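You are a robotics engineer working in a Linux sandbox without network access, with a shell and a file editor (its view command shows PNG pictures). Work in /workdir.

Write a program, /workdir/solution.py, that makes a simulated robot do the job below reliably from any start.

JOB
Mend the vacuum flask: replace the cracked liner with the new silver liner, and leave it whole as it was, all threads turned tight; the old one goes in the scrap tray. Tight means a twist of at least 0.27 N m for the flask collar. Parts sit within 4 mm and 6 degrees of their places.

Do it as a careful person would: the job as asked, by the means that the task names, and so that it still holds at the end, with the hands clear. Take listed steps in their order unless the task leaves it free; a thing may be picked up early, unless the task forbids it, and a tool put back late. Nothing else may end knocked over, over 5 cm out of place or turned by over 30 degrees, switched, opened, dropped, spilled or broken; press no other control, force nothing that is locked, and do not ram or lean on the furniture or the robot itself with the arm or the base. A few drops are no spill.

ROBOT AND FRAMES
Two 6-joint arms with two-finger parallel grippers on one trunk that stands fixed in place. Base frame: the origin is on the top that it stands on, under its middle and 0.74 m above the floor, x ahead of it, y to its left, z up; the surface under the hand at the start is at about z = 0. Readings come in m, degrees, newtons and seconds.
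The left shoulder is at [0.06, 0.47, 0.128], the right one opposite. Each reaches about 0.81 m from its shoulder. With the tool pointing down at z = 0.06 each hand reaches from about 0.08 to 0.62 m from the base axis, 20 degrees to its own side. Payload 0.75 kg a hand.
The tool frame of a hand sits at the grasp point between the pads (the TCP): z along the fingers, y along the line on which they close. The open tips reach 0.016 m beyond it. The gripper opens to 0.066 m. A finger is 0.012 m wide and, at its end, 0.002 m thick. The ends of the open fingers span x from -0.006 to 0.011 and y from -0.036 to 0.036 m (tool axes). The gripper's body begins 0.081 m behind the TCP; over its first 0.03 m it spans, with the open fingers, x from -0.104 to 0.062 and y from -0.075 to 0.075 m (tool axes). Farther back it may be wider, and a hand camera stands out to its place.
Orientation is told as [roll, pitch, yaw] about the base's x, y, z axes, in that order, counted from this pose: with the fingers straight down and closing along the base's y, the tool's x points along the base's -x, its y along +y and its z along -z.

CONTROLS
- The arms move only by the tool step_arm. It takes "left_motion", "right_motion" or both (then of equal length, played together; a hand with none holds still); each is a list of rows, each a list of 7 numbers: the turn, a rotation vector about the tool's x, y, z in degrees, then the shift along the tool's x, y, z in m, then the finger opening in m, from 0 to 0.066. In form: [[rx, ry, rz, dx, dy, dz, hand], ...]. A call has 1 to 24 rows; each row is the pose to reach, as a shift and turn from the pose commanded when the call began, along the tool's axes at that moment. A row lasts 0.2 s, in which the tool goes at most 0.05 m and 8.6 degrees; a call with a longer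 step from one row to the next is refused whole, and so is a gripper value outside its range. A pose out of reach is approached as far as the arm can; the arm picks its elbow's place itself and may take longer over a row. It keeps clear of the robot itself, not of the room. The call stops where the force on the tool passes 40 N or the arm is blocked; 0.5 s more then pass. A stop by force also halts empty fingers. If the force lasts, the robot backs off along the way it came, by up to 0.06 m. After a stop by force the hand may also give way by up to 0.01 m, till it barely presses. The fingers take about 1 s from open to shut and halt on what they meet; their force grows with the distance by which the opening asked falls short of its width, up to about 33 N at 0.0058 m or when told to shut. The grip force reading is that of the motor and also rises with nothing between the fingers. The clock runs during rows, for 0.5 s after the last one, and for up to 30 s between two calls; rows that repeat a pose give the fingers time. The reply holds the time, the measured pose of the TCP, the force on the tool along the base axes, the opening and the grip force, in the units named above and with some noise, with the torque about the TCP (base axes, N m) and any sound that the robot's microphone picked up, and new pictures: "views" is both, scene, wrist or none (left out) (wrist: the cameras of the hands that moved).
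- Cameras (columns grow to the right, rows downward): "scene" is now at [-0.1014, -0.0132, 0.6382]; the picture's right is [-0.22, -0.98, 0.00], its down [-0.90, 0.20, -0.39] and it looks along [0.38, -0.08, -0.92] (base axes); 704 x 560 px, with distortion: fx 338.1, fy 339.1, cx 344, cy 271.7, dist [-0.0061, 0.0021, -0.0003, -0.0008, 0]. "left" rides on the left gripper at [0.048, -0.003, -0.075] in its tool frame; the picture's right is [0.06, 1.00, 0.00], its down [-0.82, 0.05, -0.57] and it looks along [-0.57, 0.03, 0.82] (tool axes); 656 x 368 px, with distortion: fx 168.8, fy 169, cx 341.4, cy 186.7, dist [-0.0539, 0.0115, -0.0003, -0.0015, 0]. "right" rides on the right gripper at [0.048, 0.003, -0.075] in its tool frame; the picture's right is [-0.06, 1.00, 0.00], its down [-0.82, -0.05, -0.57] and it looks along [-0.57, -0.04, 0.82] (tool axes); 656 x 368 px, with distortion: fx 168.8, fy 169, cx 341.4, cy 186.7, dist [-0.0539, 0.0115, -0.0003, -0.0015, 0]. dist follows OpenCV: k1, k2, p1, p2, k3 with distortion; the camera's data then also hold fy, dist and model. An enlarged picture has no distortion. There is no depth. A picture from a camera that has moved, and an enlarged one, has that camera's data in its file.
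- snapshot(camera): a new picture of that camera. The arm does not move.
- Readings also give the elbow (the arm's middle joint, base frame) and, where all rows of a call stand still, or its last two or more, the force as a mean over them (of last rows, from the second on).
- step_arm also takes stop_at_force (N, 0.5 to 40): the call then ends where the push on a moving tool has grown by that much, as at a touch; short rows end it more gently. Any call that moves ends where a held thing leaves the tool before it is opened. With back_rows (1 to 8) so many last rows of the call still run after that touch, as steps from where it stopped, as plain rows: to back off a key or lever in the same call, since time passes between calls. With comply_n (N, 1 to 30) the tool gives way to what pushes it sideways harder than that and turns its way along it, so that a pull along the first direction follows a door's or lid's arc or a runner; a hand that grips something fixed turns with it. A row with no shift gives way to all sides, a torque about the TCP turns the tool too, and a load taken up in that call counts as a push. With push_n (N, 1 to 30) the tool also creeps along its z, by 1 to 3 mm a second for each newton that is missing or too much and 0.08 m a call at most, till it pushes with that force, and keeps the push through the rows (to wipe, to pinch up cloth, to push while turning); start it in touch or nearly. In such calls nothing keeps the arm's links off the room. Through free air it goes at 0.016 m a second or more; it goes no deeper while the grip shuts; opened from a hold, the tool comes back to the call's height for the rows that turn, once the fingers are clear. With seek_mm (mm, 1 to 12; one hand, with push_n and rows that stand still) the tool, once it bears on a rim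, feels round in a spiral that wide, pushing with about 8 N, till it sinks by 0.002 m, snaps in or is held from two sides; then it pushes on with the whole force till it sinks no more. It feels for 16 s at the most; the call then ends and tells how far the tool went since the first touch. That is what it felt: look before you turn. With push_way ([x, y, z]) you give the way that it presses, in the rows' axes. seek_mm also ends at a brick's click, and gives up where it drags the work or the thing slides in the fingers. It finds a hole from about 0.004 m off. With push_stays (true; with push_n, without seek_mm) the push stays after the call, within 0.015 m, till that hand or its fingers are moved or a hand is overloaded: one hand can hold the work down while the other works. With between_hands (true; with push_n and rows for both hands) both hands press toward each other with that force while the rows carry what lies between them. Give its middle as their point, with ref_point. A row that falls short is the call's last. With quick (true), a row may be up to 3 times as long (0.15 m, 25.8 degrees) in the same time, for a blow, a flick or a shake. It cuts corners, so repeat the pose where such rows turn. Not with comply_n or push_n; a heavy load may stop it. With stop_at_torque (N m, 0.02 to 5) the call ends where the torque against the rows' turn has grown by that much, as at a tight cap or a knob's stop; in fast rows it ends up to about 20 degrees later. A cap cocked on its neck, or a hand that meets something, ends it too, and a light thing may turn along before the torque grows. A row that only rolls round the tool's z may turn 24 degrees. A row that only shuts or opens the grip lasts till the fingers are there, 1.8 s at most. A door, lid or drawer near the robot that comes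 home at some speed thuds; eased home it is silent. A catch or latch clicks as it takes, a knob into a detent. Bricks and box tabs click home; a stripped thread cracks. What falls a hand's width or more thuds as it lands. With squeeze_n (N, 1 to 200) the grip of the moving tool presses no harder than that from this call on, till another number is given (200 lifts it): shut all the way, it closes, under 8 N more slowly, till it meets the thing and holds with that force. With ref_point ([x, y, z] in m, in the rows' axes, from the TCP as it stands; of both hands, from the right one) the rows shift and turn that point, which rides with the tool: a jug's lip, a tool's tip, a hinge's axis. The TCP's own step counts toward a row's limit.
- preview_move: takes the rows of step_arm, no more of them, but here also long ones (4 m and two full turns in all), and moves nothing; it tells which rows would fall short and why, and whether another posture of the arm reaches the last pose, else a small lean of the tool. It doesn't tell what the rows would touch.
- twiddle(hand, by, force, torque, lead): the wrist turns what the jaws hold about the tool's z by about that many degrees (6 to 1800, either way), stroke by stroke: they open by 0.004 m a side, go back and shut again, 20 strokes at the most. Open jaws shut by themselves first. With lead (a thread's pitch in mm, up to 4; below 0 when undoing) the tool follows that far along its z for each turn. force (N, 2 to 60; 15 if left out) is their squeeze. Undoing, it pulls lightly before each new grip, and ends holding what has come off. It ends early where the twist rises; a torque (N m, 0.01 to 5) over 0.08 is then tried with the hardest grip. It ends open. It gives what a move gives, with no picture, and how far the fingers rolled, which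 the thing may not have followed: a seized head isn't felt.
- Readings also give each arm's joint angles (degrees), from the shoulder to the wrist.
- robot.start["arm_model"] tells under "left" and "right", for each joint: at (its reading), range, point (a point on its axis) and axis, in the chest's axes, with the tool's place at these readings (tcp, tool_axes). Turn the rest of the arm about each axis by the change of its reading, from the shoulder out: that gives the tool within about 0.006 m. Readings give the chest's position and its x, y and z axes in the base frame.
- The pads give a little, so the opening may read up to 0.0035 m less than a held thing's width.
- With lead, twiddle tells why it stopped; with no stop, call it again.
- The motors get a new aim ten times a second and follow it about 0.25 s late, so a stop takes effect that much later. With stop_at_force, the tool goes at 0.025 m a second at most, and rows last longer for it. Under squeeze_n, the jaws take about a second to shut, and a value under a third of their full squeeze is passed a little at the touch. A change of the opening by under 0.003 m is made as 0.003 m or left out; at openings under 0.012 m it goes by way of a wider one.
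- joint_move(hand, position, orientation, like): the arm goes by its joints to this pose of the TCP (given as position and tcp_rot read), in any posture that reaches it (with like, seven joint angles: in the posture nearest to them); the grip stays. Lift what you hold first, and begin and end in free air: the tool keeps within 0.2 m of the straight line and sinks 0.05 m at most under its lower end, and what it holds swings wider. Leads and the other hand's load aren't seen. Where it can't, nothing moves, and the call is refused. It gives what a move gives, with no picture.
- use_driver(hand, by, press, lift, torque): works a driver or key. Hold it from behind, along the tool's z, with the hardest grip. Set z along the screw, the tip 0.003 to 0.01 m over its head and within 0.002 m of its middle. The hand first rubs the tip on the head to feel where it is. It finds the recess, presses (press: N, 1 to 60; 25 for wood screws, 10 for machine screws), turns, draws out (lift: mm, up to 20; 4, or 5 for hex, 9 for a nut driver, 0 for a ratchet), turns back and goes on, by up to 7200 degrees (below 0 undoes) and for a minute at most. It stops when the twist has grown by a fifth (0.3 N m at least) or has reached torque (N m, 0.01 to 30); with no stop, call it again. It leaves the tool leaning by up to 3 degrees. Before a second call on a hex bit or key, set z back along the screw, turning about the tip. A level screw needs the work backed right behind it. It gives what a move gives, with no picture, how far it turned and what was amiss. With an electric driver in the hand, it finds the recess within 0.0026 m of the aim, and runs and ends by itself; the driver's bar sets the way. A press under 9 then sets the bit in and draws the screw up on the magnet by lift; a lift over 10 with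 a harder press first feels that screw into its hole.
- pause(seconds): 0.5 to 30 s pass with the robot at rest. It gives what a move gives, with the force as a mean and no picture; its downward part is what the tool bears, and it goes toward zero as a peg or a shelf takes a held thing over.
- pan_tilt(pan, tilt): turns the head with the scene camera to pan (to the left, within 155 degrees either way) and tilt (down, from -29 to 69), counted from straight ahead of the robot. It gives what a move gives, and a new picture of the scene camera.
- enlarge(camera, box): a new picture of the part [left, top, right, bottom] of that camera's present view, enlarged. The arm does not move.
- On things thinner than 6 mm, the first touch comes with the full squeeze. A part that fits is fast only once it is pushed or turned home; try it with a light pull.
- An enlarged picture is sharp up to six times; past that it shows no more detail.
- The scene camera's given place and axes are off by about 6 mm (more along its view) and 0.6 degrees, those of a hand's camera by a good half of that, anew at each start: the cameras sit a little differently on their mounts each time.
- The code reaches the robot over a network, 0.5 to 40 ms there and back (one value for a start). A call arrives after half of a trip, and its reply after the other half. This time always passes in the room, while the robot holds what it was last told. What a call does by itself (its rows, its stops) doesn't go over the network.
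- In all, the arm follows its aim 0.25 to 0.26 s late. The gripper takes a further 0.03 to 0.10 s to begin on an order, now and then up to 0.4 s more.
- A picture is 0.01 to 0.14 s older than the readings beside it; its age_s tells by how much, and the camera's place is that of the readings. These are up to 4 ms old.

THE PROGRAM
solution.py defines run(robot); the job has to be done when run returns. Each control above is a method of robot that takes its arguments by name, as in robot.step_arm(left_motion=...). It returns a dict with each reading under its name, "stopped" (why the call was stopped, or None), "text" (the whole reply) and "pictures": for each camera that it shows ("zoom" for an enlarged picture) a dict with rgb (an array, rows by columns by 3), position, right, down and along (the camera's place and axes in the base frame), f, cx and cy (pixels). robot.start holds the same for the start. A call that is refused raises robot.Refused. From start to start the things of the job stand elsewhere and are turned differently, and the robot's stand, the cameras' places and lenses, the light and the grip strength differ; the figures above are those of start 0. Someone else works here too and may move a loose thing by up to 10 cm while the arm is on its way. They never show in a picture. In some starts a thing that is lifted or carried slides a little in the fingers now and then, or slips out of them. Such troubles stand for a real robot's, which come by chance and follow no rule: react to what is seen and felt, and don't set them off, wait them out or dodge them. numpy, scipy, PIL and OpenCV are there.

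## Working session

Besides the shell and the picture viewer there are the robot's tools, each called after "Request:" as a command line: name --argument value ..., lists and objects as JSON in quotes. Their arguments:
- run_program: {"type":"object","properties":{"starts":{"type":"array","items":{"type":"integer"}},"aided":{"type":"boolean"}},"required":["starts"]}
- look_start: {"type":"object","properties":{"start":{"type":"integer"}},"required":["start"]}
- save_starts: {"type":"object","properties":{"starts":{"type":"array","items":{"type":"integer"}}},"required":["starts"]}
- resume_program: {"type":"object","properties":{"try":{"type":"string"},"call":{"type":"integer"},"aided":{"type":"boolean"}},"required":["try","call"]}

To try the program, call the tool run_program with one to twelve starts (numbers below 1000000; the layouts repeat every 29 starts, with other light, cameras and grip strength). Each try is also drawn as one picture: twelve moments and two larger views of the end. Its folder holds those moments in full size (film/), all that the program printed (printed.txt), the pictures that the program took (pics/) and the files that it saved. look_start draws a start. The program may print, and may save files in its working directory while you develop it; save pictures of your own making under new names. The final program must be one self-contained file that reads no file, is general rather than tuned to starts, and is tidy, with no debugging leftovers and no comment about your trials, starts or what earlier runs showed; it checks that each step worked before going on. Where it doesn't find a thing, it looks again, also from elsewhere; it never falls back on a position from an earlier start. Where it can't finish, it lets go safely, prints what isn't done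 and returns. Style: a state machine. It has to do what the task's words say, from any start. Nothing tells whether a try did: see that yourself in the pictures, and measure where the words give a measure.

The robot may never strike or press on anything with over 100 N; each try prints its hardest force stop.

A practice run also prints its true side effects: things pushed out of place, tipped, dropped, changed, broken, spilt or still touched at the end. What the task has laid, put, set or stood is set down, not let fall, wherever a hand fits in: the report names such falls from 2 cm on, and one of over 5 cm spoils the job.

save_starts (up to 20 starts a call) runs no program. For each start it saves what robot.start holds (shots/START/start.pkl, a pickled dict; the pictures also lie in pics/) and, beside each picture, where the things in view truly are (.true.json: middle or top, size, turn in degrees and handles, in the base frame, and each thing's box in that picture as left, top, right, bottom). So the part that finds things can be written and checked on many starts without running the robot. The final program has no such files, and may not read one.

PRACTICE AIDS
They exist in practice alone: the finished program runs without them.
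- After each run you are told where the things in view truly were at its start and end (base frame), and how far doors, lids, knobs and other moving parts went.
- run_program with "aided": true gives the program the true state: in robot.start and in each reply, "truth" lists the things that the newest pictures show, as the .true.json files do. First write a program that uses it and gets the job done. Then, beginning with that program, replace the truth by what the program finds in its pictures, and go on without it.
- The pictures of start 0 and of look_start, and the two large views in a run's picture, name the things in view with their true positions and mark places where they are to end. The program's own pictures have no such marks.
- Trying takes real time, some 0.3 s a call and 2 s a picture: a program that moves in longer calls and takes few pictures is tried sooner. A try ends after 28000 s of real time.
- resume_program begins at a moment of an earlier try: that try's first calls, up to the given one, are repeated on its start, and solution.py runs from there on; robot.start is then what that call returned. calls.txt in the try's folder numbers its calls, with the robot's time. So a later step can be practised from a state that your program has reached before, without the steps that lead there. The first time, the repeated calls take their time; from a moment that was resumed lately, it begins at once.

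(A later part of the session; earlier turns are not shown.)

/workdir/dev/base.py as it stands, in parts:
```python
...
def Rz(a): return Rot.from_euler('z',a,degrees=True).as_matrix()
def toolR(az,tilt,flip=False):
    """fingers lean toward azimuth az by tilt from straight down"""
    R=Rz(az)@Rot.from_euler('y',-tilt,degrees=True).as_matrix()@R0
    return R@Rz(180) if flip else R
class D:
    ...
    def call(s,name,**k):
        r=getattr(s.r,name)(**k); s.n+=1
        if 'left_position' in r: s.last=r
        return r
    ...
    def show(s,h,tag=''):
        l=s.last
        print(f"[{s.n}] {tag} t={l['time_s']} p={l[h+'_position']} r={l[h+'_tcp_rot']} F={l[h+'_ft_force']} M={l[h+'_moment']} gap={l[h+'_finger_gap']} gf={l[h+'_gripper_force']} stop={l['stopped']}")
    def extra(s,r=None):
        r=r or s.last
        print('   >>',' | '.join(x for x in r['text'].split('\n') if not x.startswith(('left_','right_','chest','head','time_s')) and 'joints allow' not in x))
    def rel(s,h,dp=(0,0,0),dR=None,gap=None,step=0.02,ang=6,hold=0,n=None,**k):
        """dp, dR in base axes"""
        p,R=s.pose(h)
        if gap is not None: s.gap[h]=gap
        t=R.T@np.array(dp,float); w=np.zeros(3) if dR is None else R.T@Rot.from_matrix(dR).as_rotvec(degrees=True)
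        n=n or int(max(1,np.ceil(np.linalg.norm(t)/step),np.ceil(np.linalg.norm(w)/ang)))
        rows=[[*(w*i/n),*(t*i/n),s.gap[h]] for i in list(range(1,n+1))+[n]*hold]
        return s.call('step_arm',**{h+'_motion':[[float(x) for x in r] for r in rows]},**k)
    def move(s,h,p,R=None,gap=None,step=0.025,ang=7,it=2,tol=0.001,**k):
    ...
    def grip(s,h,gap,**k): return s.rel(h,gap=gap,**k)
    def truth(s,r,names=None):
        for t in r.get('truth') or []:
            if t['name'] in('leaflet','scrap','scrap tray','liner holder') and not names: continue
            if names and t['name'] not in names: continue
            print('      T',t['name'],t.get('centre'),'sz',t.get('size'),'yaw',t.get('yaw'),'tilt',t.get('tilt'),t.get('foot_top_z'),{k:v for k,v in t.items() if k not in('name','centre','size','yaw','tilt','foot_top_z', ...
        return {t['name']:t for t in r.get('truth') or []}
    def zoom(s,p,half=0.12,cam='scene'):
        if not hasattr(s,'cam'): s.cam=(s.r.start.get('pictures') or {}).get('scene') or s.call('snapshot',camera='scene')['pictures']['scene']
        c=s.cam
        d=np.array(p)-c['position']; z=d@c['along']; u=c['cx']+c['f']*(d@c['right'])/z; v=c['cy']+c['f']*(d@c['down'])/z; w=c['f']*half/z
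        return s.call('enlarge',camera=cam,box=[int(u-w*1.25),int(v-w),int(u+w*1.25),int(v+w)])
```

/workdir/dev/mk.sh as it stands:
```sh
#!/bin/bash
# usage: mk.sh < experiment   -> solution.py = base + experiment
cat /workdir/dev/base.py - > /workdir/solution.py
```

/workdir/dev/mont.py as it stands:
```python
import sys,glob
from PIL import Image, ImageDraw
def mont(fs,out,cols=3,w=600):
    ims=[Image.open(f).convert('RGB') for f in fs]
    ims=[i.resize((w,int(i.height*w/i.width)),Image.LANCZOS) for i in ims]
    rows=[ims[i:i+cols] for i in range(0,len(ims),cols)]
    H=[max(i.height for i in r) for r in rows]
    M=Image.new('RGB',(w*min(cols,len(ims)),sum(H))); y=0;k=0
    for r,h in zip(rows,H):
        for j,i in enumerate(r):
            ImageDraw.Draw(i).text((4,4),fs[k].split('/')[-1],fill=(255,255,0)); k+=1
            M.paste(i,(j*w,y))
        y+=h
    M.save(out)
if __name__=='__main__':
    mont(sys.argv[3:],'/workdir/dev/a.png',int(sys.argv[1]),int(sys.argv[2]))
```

Request:
resume_program --try "runs/010_start0" --call 114 --aided true

```text
start 0: the program ran to its end; ended at 146 s after 24 calls; force stops 0; side effects: vf collar is still touched; vf case is still touched; picture: runs/011_start0/film.png
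truly, at the start (base frame, m): flask casing middle [0.126, -0.126, 0.068], turned -105.0 degrees; new silver liner middle [0.0, -0.33, 0.088], turned 3.0 degrees; flask collar middle [0.133, -0.102, 0.157], turned -105.0 degrees; flask cup middle [0.133, -0.102, 0.194], turned -105.0 degrees; scrap top [0.128, 0.231, 0.004], turned -60.0 degrees; leaflet middle [0.348, -0.162, 0.133], turned -99.0 degrees; liner holder middle [0.102, -0.3, 0.02], turned -90.0 degrees
truly, at the end (base frame, m): flask casing middle [0.15, -0.059, 0.074], turned 92.0 degrees; new silver liner middle [0.0, -0.33, 0.088], turned 3.0 degrees; cork middle [0.275, -0.573, 0.018], turned 88.0 degrees; flask collar middle [0.149, -0.08, 0.17], turned -130.0 degrees; flask cup middle [0.28, -0.473, 0.024], turned -109.0 degrees; cracked liner middle [0.15, -0.084, 0.108], turned 92.0 degrees; scrap top [0.128, 0.231, 0.004], turned -60.0 degrees; leaflet middle [0.348, -0.162, 0.133], turned -99.0 degrees; scrap tray middle [0.128, 0.231, 0.02], turned -60.0 degrees; liner holder middle [0.102, -0.3, 0.02], turned -90.0 degrees
[4] regrip t=126.7 p=[0.1473, -0.0865, 0.1895] r=[1.1, 0.1, -29.8] F=[1.8, 5.6, 5.0] M=[0.05, 0.04, 0.02] gap=0.048 gf=32.5 stop=None
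[5] ccw t=128.2 p=[0.1459, -0.0861, 0.19] r=[1.4, -0.1, 29.5] F=[-0.1, -2.7, -4.3] M=[0.73, -0.02, -0.08] gap=0.0479 gf=32.2 stop=None
      [('casing', [0.149, -0.056, 0.068], 92.0, 1), ('collar', [0.148, -0.082, 0.159], -131.0, 1)]
[7] ccw t=129.8 p=[0.1451, -0.0872, 0.1911] r=[1.7, 0.2, 89.5] F=[0.1, -3.4, -7.0] M=[0.5, -0.11, -0.08] gap=0.0479 gf=32.6 stop=None
      [('casing', [0.148, -0.057, 0.068], 92.0, 1), ('collar', [0.148, -0.083, 0.159], -71.0, 1)]
[9] ccw t=131.6 p=[0.1471, -0.0864, 0.1927] r=[1.6, 0.2, 149.1] F=[-0.4, -2.2, -6.2] M=[0.89, -0.21, -0.12] gap=0.0479 gf=32.3 stop=None
      [('casing', [0.148, -0.057, 0.07], 92.0, 0), ('collar', [0.149, -0.083, 0.162], -11.0, 0)]
[11] ccw t=133.2 p=[0.145, -0.0852, 0.1945] r=[1.6, -0.2, -150.9] F=[0.1, 5.1, -1.6] M=[0.72, 0.3, -0.09] gap=0.048 gf=32.5 stop=None
      [('casing', [0.148, -0.057, 0.07], 92.0, 1), ('collar', [0.148, -0.081, 0.163], 49.0, 1)]
[16] regrip t=140.1 p=[0.146, -0.0875, 0.1902] r=[2.1, 0.9, -29.8] F=[0.6, 2.7, -0.3] M=[-0.23, 0.16, 0.02] gap=0.0546 gf=32.7 stop=None
[17] ccw t=141.6 p=[0.1462, -0.0876, 0.1938] r=[2.8, 0.0, 29.3] F=[0.7, -2.4, -9.6] M=[0.48, -0.11, -0.08] gap=0.048 gf=32.9 stop=None
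      [('casing', [0.147, -0.058, 0.07], 91.0, 1), ('collar', [0.146, -0.084, 0.162], 50.0, 1)]
[19] ccw t=143.2 p=[0.1451, -0.0862, 0.1956] r=[3.0, -0.2, 89.4] F=[-0.8, -1.7, -12.2] M=[0.59, -0.22, -0.07] gap=0.048 gf=32.7 stop=None
      [('casing', [0.147, -0.058, 0.071], 91.0, 1), ('collar', [0.147, -0.085, 0.164], 110.0, 1)]
[21] ccw t=144.8 p=[0.1443, -0.0852, 0.1989] r=[2.8, -0.4, 149.3] F=[-1.7, -0.9, -13.2] M=[0.98, -0.11, -0.07] gap=0.048 gf=32.3 stop=None
      [('casing', [0.147, -0.059, 0.073], 92.0, 1), ('collar', [0.149, -0.083, 0.167], 170.0, 1)]
[23] ccw t=146.4 p=[0.1434, -0.0847, 0.2009] r=[2.6, -0.8, -150.5] F=[-1.1, 1.3, -5.3] M=[0.96, 0.38, -0.05] gap=0.048 gf=32.6 stop=None
      [('casing', [0.149, -0.059, 0.074], 92.0, 2), ('collar', [0.149, -0.08, 0.17], -130.0, 2)]
[24]  t=146.4 p=[0.1455, -0.0103, 0.0875] r=[2.1, -60.6, -83.3] F=[0.1, -5.4, -0.5] M=[-0.22, -0.25, 0.13] gap=0.0098 gf=33.4 stop=None
```

```bash
cd /workdir; tail -1 runs/011_start0/calls.txt; dev/mk.sh <<'E'
def run(robot):
    d=D(robot); h='right'; d.gap[h]=0; L='left'; d.gap[L]=0
    c=np.array([0.146,-0.087,0]); N=['flask casing','flask collar','cracked liner']
    def T():
        r=d.call('snapshot',camera=h); t={x['name']:x for x in r['truth']}
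        print('     ',[(k[6:],t[k]['centre'],t[k]['yaw'],t[k]['tilt']) for k in N if k in t])
    d.rel(h,[0,0,-0.010],step=0.003); d.grip(h,0.066); d.rel(h,[0,0,0.03]);  d.rel(h,dR=Rz(-105),ang=15); d.rel(h,dR=Rz(-105),ang=15)
    d.move(h,c+[0.002,0.001,0.22],toolR(0,0),it=2)
    d.move(h,c+[0.002,0.001,0.200],toolR(0,0),it=1,step=0.005); d.show(h); T()
    for k in range(4):
        r=d.call('twiddle',hand=h,by=-240,force=20,lead=-4); d.show(h,'tw'); d.extra(); T()
        if r[h+'_finger_gap']<0.052: break
E
```

```text
138 146.4 s snapshot
```

Request:
resume_program --try "runs/011_start0" --call 138 --aided true

```text
start 0: the program ran to its end; ended at 272 s after 17 calls; force stops 0; side effects: vf collar is still touched; vf case is still touched; picture: runs/012_start0/film.png
truly, at the start (base frame, m): flask casing middle [0.126, -0.126, 0.068], turned -105.0 degrees; new silver liner middle [0.0, -0.33, 0.088], turned 3.0 degrees; flask collar middle [0.133, -0.102, 0.157], turned -105.0 degrees; flask cup middle [0.133, -0.102, 0.194], turned -105.0 degrees; scrap top [0.128, 0.231, 0.004], turned -60.0 degrees; leaflet middle [0.348, -0.162, 0.133], turned -99.0 degrees; liner holder middle [0.102, -0.3, 0.02], turned -90.0 degrees
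truly, at the end (base frame, m): flask casing middle [0.15, -0.055, 0.068], turned 93.0 degrees; new silver liner middle [0.0, -0.33, 0.088], turned 3.0 degrees; cork middle [0.275, -0.573, 0.018], turned 88.0 degrees; flask collar middle [0.155, -0.085, 0.167], turned -138.0 degrees; flask cup middle [0.28, -0.473, 0.024], turned -109.0 degrees; cracked liner middle [0.153, -0.081, 0.101], turned 102.0 degrees; scrap top [0.128, 0.231, 0.004], turned -60.0 degrees; leaflet middle [0.348, -0.162, 0.133], turned -99.0 degrees; scrap tray middle [0.128, 0.231, 0.02], turned -60.0 degrees; liner holder middle [0.102, -0.3, 0.02], turned -90.0 degrees
[8]  t=157.2 p=[0.1489, -0.0831, 0.2051] r=[0.3, -0.3, -0.1] F=[0.1, 1.1, 4.2] M=[-0.23, 0.03, 0.02] gap=0.066 gf=0.1 stop=None
      [('casing', [0.151, -0.056, 0.068], 93.0, 0), ('collar', [0.152, -0.081, 0.162], -129.0, 0), ('d liner', [0.152, -0.082, 0.1], 92.0, 0)]
[10] tw t=199.4 p=[0.1476, -0.0835, 0.2094] r=[0.3, 0.5, -171.2] F=[-0.6, -0.2, 0.4] M=[0.05, -0.01, 0.02] gap=0.066 gf=0.1 stop=None
   >> fingers rolled: -240.0 | strokes: 3
      [('casing', [0.15, -0.055, 0.068], 93.0, 0), ('collar', [0.152, -0.08, 0.165], 109.0, 0), ('d liner', [0.152, -0.081, 0.1], 93.0, 0)]
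[12] tw t=249.1 p=[0.1462, -0.0837, 0.21] r=[0.2, 0.7, 164.9] F=[-0.3, -1.0, 0.0] M=[0.06, -0.04, -0.02] gap=0.066 gf=0.1 stop=None
   >> fingers rolled: -240.0 | strokes: 3
      [('casing', [0.15, -0.055, 0.068], 93.0, 0), ('collar', [0.152, -0.081, 0.165], -15.0, 0), ('d liner', [0.152, -0.081, 0.1], 94.0, 0)]
[14] tw t=270.0 p=[0.1464, -0.083, 0.2136] r=[0.7, 0.3, -136.2] F=[-0.1, -1.8, -0.9] M=[0.1, -0.04, -0.01] gap=0.066 gf=0.0 stop=None
   >> fingers rolled: -240.0 | strokes: 2
      [('casing', [0.15, -0.055, 0.068], 93.0, 0), ('collar', [0.152, -0.08, 0.165], -140.0, 0), ('d liner', [0.153, -0.079, 0.1], 101.0, 0)]
[16] tw t=271.8 p=[0.145, -0.0828, 0.2144] r=[0.5, 0.3, -136.2] F=[-3.5, 2.4, 1.5] M=[-0.03, -0.04, -0.04] gap=0.0268 gf=1.1 stop=the grip shut on nothing
   >> fingers rolled: 0.0 | strokes: 0 | stopped: the grip shut on nothing
      [('casing', [0.15, -0.055, 0.068], 93.0, 0), ('collar', [0.155, -0.085, 0.167], -138.0, 4), ('d liner', [0.153, -0.081, 0.101], 102.0, 2)]
```

```bash
cd /workdir; dev/mk.sh <<'E'
def run(robot):
    d=D(robot); h='right'; L='left'; d.gap[L]=0
    c=np.array([0.148,-0.084,0]); N=['flask casing','flask collar','cracked liner','rubber seal']
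    d.rel(h,[0,0,0.03]); d.rel(h,dR=Rz(-80),ang=15); d.rel(h,dR=Rz(-85),ang=15)
    d.move(h,c+[0,0,0.23],toolR(0,0),it=2)
    d.move(h,c+[0,0,0.200],toolR(0,0),it=2,step=0.005); d.grip(h,0); d.show(h)
    d.rel(h,[0,0,0.02],step=0.004); d.show(h); d.extra()
    d.truth(d.zoom(c+[0,0,0.15],0.08),N)
    d.call('snapshot',camera=h)
    d.rel(h,[0,0,0.05],step=0.01); d.show(h); d.extra()
    d.truth(d.zoom(c+[0,0,0.17],0.08),N)
    d.move(h,[0.38,-0.47,0.27],toolR(0,0),it=1)
    d.truth(d.zoom(c+[0,0,0.155],0.06),N)
    d.move(h,[0.38,-0.47,0.09],toolR(0,0),it=2)
    d.move(h,[0.38,-0.47,0.066],toolR(0,0),it=1,step=0.004); d.show(h,'collar down')
    d.grip(h,0.066); d.extra()
    d.move(h,[0.38,-0.47,0.11],it=1); d.truth(d.call('snapshot',camera=h),['flask collar'])
    d.move(h,[0.3,-0.45,0.28],it=1,gap=0.066)
    d.move(h,c+[0,0,0.23],toolR(0,0),it=2)
    d.call('enlarge',camera=h,box=[240,50,440,210])
E
```

```text
(no output)
```

Request:
resume_program --try "runs/012_start0" --call 150 --aided true

```text
start 0: the program ran to its end; ended at 279 s after 25 calls; force stops 0; side effects: vf case is still touched; picture: runs/013_start0/film.png
truly, at the start (base frame, m): flask casing middle [0.126, -0.126, 0.068], turned -105.0 degrees; new silver liner middle [0.0, -0.33, 0.088], turned 3.0 degrees; flask collar middle [0.133, -0.102, 0.157], turned -105.0 degrees; flask cup middle [0.133, -0.102, 0.194], turned -105.0 degrees; scrap top [0.128, 0.231, 0.004], turned -60.0 degrees; leaflet middle [0.348, -0.162, 0.133], turned -99.0 degrees; liner holder middle [0.102, -0.3, 0.02], turned -90.0 degrees
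truly, at the end (base frame, m): flask casing middle [0.15, -0.055, 0.068], turned 93.0 degrees; new silver liner middle [0.0, -0.33, 0.088], turned 3.0 degrees; rubber seal middle [0.152, -0.081, 0.16], turned 94.0 degrees; cork middle [0.275, -0.573, 0.018], turned 88.0 degrees; flask collar middle [0.384, -0.472, 0.034], turned -7.0 degrees; flask cup middle [0.28, -0.473, 0.024], turned -109.0 degrees; cracked liner middle [0.152, -0.081, 0.1], turned 94.0 degrees; scrap top [0.128, 0.231, 0.004], turned -60.0 degrees; scrap tray middle [0.128, 0.231, 0.02], turned -60.0 degrees; leaflet middle [0.369, -0.173, 0.133], turned -93.0 degrees; liner holder middle [0.102, -0.3, 0.02], turned -90.0 degrees
[7]  t=258.4 p=[0.1481, -0.0843, 0.1992] r=[-0.1, -0.2, -0.2] F=[0.8, 8.1, 7.3] M=[-0.41, 0.1, -0.02] gap=0.0488 gf=32.7 stop=None
[8]  t=259.9 p=[0.1482, -0.0849, 0.2154] r=[-0.3, -0.1, -0.2] F=[-2.2, -3.6, -5.5] M=[0.19, -0.06, -0.01] gap=0.0488 gf=32.9 stop=None
   >> 
      T flask casing [0.15, -0.055, 0.068] sz [0.132, 0.082, 0.135] yaw 93.0 tilt 0 [0.0, 0.135] 
      T flask collar [0.152, -0.081, 0.181] sz [0.085, 0.083, 0.067] yaw -15.0 tilt 0 [0.147, 0.214] 
      T cracked liner [0.152, -0.081, 0.1] sz [0.064, 0.064, 0.176] yaw 94.0 tilt 0 [0.012, 0.188] 
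[12]  t=261.6 p=[0.1477, -0.0871, 0.2703] r=[0.4, -0.3, -0.3] F=[-1.2, -7.1, -6.0] M=[0.23, -0.06, -0.02] gap=0.0488 gf=32.4 stop=None
   >> 
      T flask casing [0.15, -0.055, 0.068] sz [0.132, 0.082, 0.135] yaw 93.0 tilt 0 [0.0, 0.135] 
      T rubber seal [0.152, -0.081, 0.16] sz [0.052, 0.052, 0.012] yaw 94.0 tilt 0 [0.154, 0.166] 
      T flask collar [0.151, -0.083, 0.236] sz [0.085, 0.083, 0.067] yaw -15.0 tilt 1 [0.202, 0.27] 
      T cracked liner [0.152, -0.081, 0.1] sz [0.064, 0.064, 0.176] yaw 94.0 tilt 0 [0.012, 0.188] 
      T flask casing [0.15, -0.055, 0.068] sz [0.132, 0.082, 0.135] yaw 93.0 tilt 0 [0.0, 0.135] 
      T rubber seal [0.152, -0.081, 0.16] sz [0.052, 0.052, 0.012] yaw 94.0 tilt 0 [0.154, 0.166] 
      T flask collar [0.379, -0.472, 0.235] sz [0.085, 0.083, 0.067] yaw -11.0 tilt 4 [0.198, 0.272] 
      T cracked liner [0.152, -0.081, 0.1] sz [0.064, 0.064, 0.176] yaw 94.0 tilt 0 [0.012, 0.188] 
[18] collar down t=270.4 p=[0.3826, -0.4701, 0.0691] r=[-0.2, -0.7, 0.1] F=[-0.3, 0.1, 10.2] M=[0.18, 0.19, 0.07] gap=0.0484 gf=31.7 stop=None
   >> 
      T flask collar [0.384, -0.472, 0.034] sz [0.085, 0.083, 0.067] yaw -7.0 tilt 0 [0.0, 0.067]
```

```bash
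cd /workdir; ls runs/013_start0/pics/*.png | tail -7;  python3 dev/mont.py 3 600 $(ls runs/013_start0/pics/*.png | tail -7 | grep -v scene); tail -1 runs/013_start0/calls.txt
```

```text
runs/013_start0/pics/197_scene.png
runs/013_start0/pics/198_zoom.png
runs/013_start0/pics/199_right.png
runs/013_start0/pics/201_zoom.png
runs/013_start0/pics/203_zoom.png
runs/013_start0/pics/209_right.png
runs/013_start0/pics/214_zoom.png
175 279.2 s enlarge
```

View /workdir/dev/a.png

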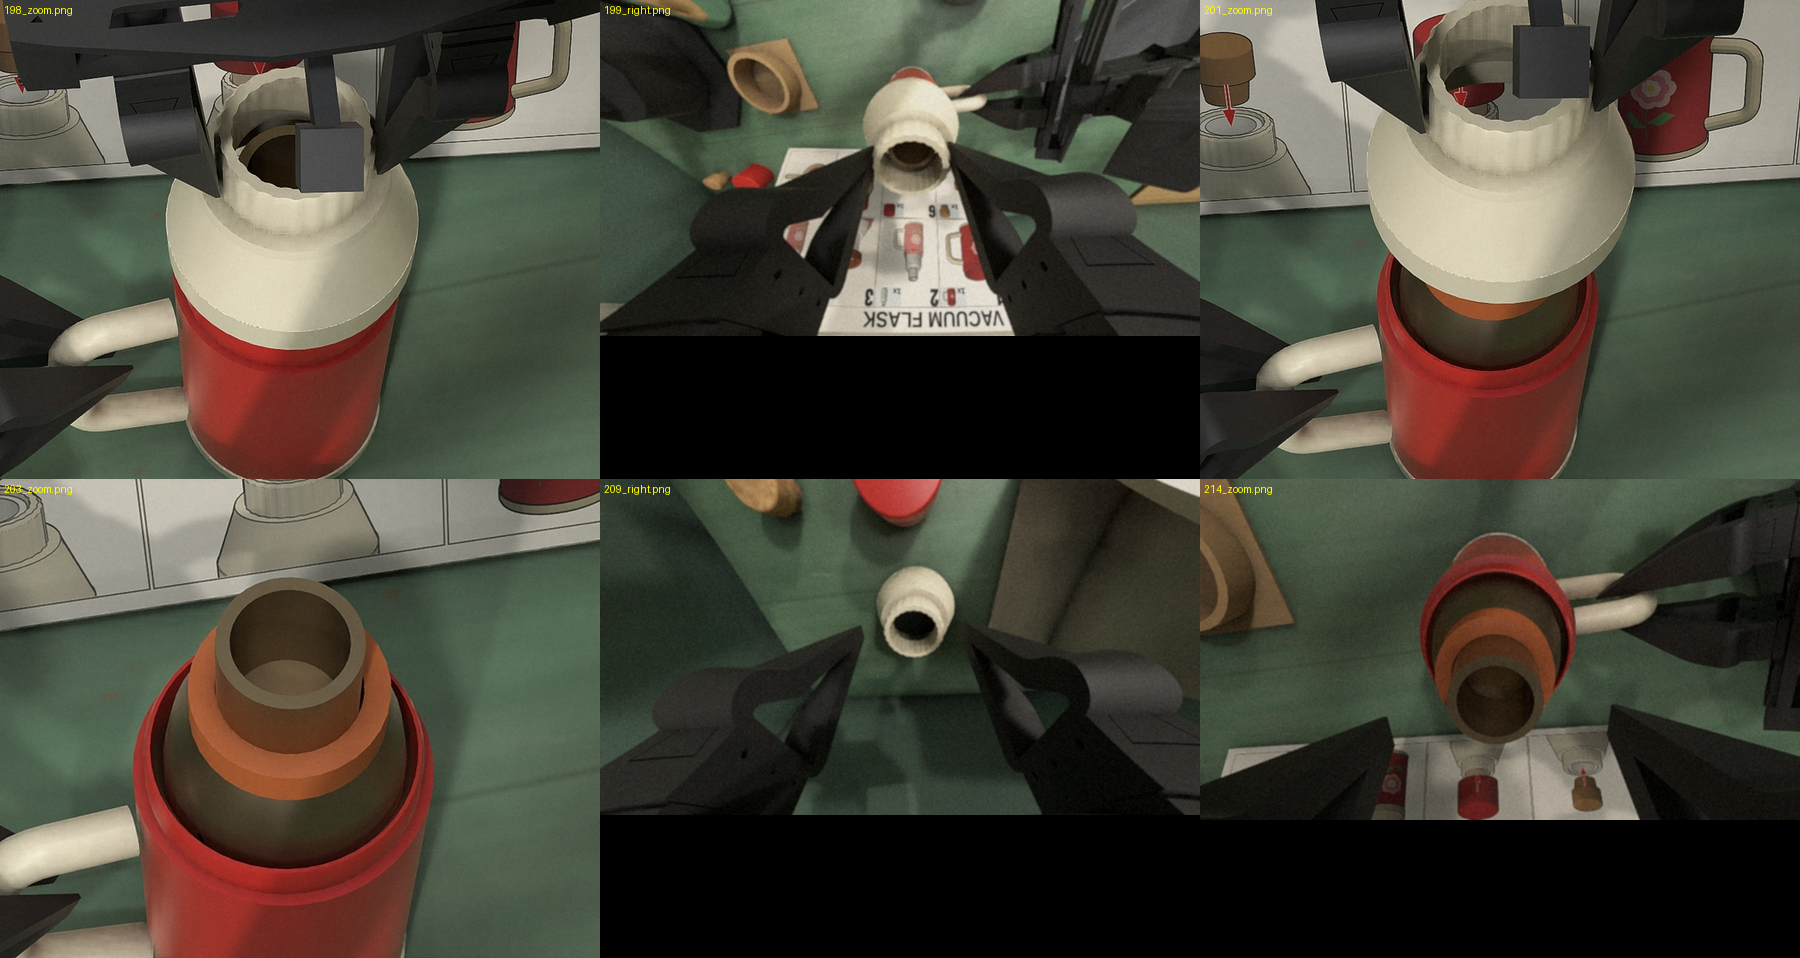

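```bash
cd /workdir
dev/mk.sh <<'E'
def run(robot):
    d=D(robot); h='right'; L='left'; d.gap[L]=0
    c=np.array([0.148,-0.084,0]); N=['flask casing','cracked liner','rubber seal']
    d.move(h,c+[0,0,0.172],toolR(0,0),it=2,step=0.008); d.show(h)
    d.grip(h,0,squeeze_n=6); d.show(h)
    d.truth(d.zoom(c+[0,0,0.16],0.06),N)
    for i in range(3):
        d.rel(h,[0,0,0.016],step=0.004); d.show(h); d.extra()
        d.truth(d.zoom(c+[0,0,0.17],0.06),N)
    d.move(h,[0.15,-0.2,0.23],it=1); d.move(h,[0.2,-0.45,0.23],it=1)
    d.zoom(c+[0,0,0.155],0.06)
    d.move(h,[0.36,-0.58,0.15],toolR(0,0),it=1)
    d.move(h,[0.36,-0.58,0.04],toolR(0,0),it=2)
    d.call('enlarge',camera=h,box=[240,70,440,230])
    d.move(h,[0.36,-0.58,0.018],toolR(0,0),it=1,step=0.004); d.show(h,'seal down')
    d.grip(h,0.066,squeeze_n=200); d.extra()
    d.move(h,[0.36,-0.58,0.07],it=1); d.truth(d.call('enlarge',camera=h,box=[240,50,440,210]),['rubber seal'])
    d.move(h,[0.3,-0.55,0.2],it=1);d.move(h,[0.2,-0.45,0.24],it=1);d.move(h,[0.15,-0.2,0.24],it=1)
    d.move(h,c+[0,0,0.23],toolR(0,0),it=2)
    d.move(h,c+[0,0,0.178],toolR(0,0),it=2,step=0.008); d.grip(h,0); d.show(h)
    for i in range(3):
        d.rel(h,[0,0,0.05],step=0.008); d.show(h); d.extra()
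        d.truth(d.zoom(c+[0,0,0.17+0.03*i],0.12),N[:2])
E
```

```text
(no output)
```

Request:
resume_program --try "runs/013_start0" --call 175 --aided true

```text
start 0: the program ran to its end; ended at 321 s after 36 calls; force stops 0; side effects: vf cracked is still touched; vf case is still touched; picture: runs/014_start0/film.png
truly, at the start (base frame, m): flask casing middle [0.126, -0.126, 0.068], turned -105.0 degrees; new silver liner middle [0.0, -0.33, 0.088], turned 3.0 degrees; flask collar middle [0.133, -0.102, 0.157], turned -105.0 degrees; flask cup middle [0.133, -0.102, 0.194], turned -105.0 degrees; scrap top [0.128, 0.231, 0.004], turned -60.0 degrees; leaflet middle [0.348, -0.162, 0.133], turned -99.0 degrees; liner holder middle [0.102, -0.3, 0.02], turned -90.0 degrees
truly, at the end (base frame, m): flask casing middle [0.15, -0.055, 0.068], turned 93.0 degrees; new silver liner middle [0.0, -0.33, 0.088], turned 3.0 degrees; rubber seal middle [0.362, -0.582, 0.006], turned 99.0 degrees; cork middle [0.275, -0.573, 0.018], turned 88.0 degrees; flask collar middle [0.384, -0.471, 0.034], turned -13.0 degrees; flask cup middle [0.28, -0.473, 0.024], turned -109.0 degrees; cracked liner middle [0.15, -0.081, 0.246], turned 92.0 degrees; scrap top [0.128, 0.231, 0.004], turned -60.0 degrees; scrap tray middle [0.128, 0.231, 0.02], turned -60.0 degrees; leaflet middle [0.369, -0.173, 0.133], turned -93.0 degrees; liner holder middle [0.102, -0.3, 0.02], turned -90.0 degrees
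 0.135] yaw 93.0 tilt 0 [0.0, 0.135] 
      T rubber seal [0.152, -0.082, 0.169] sz [0.052, 0.052, 0.012] yaw 94.0 tilt 1 [0.163, 0.176] 
      T cracked liner [0.152, -0.081, 0.1] sz [0.064, 0.064, 0.176] yaw 94.0 tilt 0 [0.012, 0.188] 
[8]  t=286.8 p=[0.1476, -0.0844, 0.1945] r=[-0.8, 0.4, 0.0] F=[-1.8, -5.0, -5.3] M=[0.22, 0.01, -0.02] gap=0.0503 gf=8.5 stop=None
   >> 
      T flask casing [0.15, -0.055, 0.068] sz [0.132, 0.082, 0.135] yaw 93.0 tilt 0 [0.0, 0.135] 
      T rubber seal [0.152, -0.081, 0.185] sz [0.052, 0.052, 0.012] yaw 94.0 tilt 1 [0.178, 0.191] 
      T cracked liner [0.152, -0.081, 0.1] sz [0.064, 0.064, 0.176] yaw 94.0 tilt 0 [0.012, 0.188] 
[10]  t=288.8 p=[0.1477, -0.084, 0.2106] r=[-0.9, 0.4, 0.0] F=[-0.2, -5.2, -0.4] M=[0.12, -0.08, 0.01] gap=0.0389 gf=1.8 stop=None
   >> 
      T flask casing [0.15, -0.055, 0.068] sz [0.132, 0.082, 0.135] yaw 93.0 tilt 0 [0.0, 0.135] 
      T rubber seal [0.152, -0.081, 0.194] sz [0.052, 0.052, 0.012] yaw 94.0 tilt 1 [0.187, 0.2] 
      T cracked liner [0.152, -0.078, 0.1] sz [0.064, 0.064, 0.176] yaw 93.0 tilt 0 [0.012, 0.188] 
[19] seal down t=299.5 p=[0.3596, -0.5803, 0.0208] r=[0.1, -0.1, -0.2] F=[0.3, -0.9, 5.8] M=[0.12, 0.21, -0.05] gap=0.0368 gf=4.4 stop=None
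   >> 
      T rubber seal [0.362, -0.582, 0.006] sz [0.052, 0.052, 0.012] yaw 99.0 tilt 0 [0.0, 0.012] 
[30]  t=314.8 p=[0.1468, -0.0836, 0.1779] r=[0.1, 0.1, -0.2] F=[0.1, -0.7, 5.5] M=[-0.23, 0.04, 0.02] gap=0.035 gf=32.7 stop=None
[31]  t=316.8 p=[0.147, -0.0839, 0.2202] r=[-0.6, 0.3, -0.2] F=[-2.0, -7.5, -5.9] M=[0.21, -0.05, 0.01] gap=0.035 gf=32.9 stop=None
   >> 
      T flask casing [0.15, -0.055, 0.068] sz [0.132, 0.082, 0.135] yaw 93.0 tilt 0 [0.0, 0.135] 
      T cracked liner [0.151, -0.08, 0.143] sz [0.064, 0.064, 0.176] yaw 93.0 tilt 0 [0.054, 0.231] 
[33]  t=318.8 p=[0.1467, -0.0852, 0.2728] r=[-0.2, 0.2, -0.2] F=[-1.6, -7.8, -6.8] M=[0.27, -0.05, 0.01] gap=0.035 gf=33.2 stop=None
   >> 
      T flask casing [0.15, -0.055, 0.068] sz [0.132, 0.082, 0.135] yaw 93.0 tilt 0 [0.0, 0.135] 
      T cracked liner [0.151, -0.081, 0.195] sz [0.064, 0.064, 0.176] yaw 93.0 tilt 0 [0.107, 0.283] 
[35]  t=320.8 p=[0.1465, -0.0851, 0.3236] r=[-0.2, 0.2, -0.2] F=[-2.4, -9.8, -9.2] M=[0.24, -0.1, -0.03] gap=0.035 gf=32.6 stop=None
   >> 
      T flask casing [0.15, -0.055, 0.068] sz [0.132, 0.082, 0.135] yaw 93.0 tilt 0 [0.0, 0.135] 
      T cracked liner [0.15, -0.081, 0.246] sz [0.064, 0.064, 0.176] yaw 92.0 tilt 0 [0.158, 0.334]
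```

```bash
cd /workdir; head -7 runs/014_start0/printed.txt;  python3 dev/mont.py 4 480 $(ls runs/014_start0/pics/*.png | tail -10 | sed '2d;8d'); tail -1 runs/014_start0/calls.txt
```

```text
[2]  t=282.0 p=[0.1479, -0.0839, 0.1713] r=[0.2, 0.2, 0.0] F=[-0.4, 0.1, 2.5] M=[-0.16, 0.04, -0.04] gap=0.0658 gf=0.0 stop=None
[3]  t=283.9 p=[0.1477, -0.0842, 0.1699] r=[0.1, 0.2, 0.0] F=[-1.4, -1.9, 1.6] M=[0.06, 0.01, 0.0] gap=0.0503 gf=8.0 stop=None
      T flask casing [0.15, -0.055, 0.068] sz [0.132, 0.082, 0.135] yaw 93.0 tilt 0 [0.0, 0.135] 
      T rubber seal [0.152, -0.081, 0.16] sz [0.052, 0.052, 0.012] yaw 94.0 tilt 0 [0.154, 0.166] 
      T cracked liner [0.152, -0.08, 0.1] sz [0.064, 0.064, 0.176] yaw 94.0 tilt 0 [0.012, 0.188] 
[6]  t=285.4 p=[0.1478, -0.0852, 0.1794] r=[-0.6, 0.3, 0.0] F=[-1.2, -5.1, -3.8] M=[0.22, -0.06, 0.02] gap=0.0503 gf=8.6 stop=None
   >> 
211 320.8 s enlarge
```

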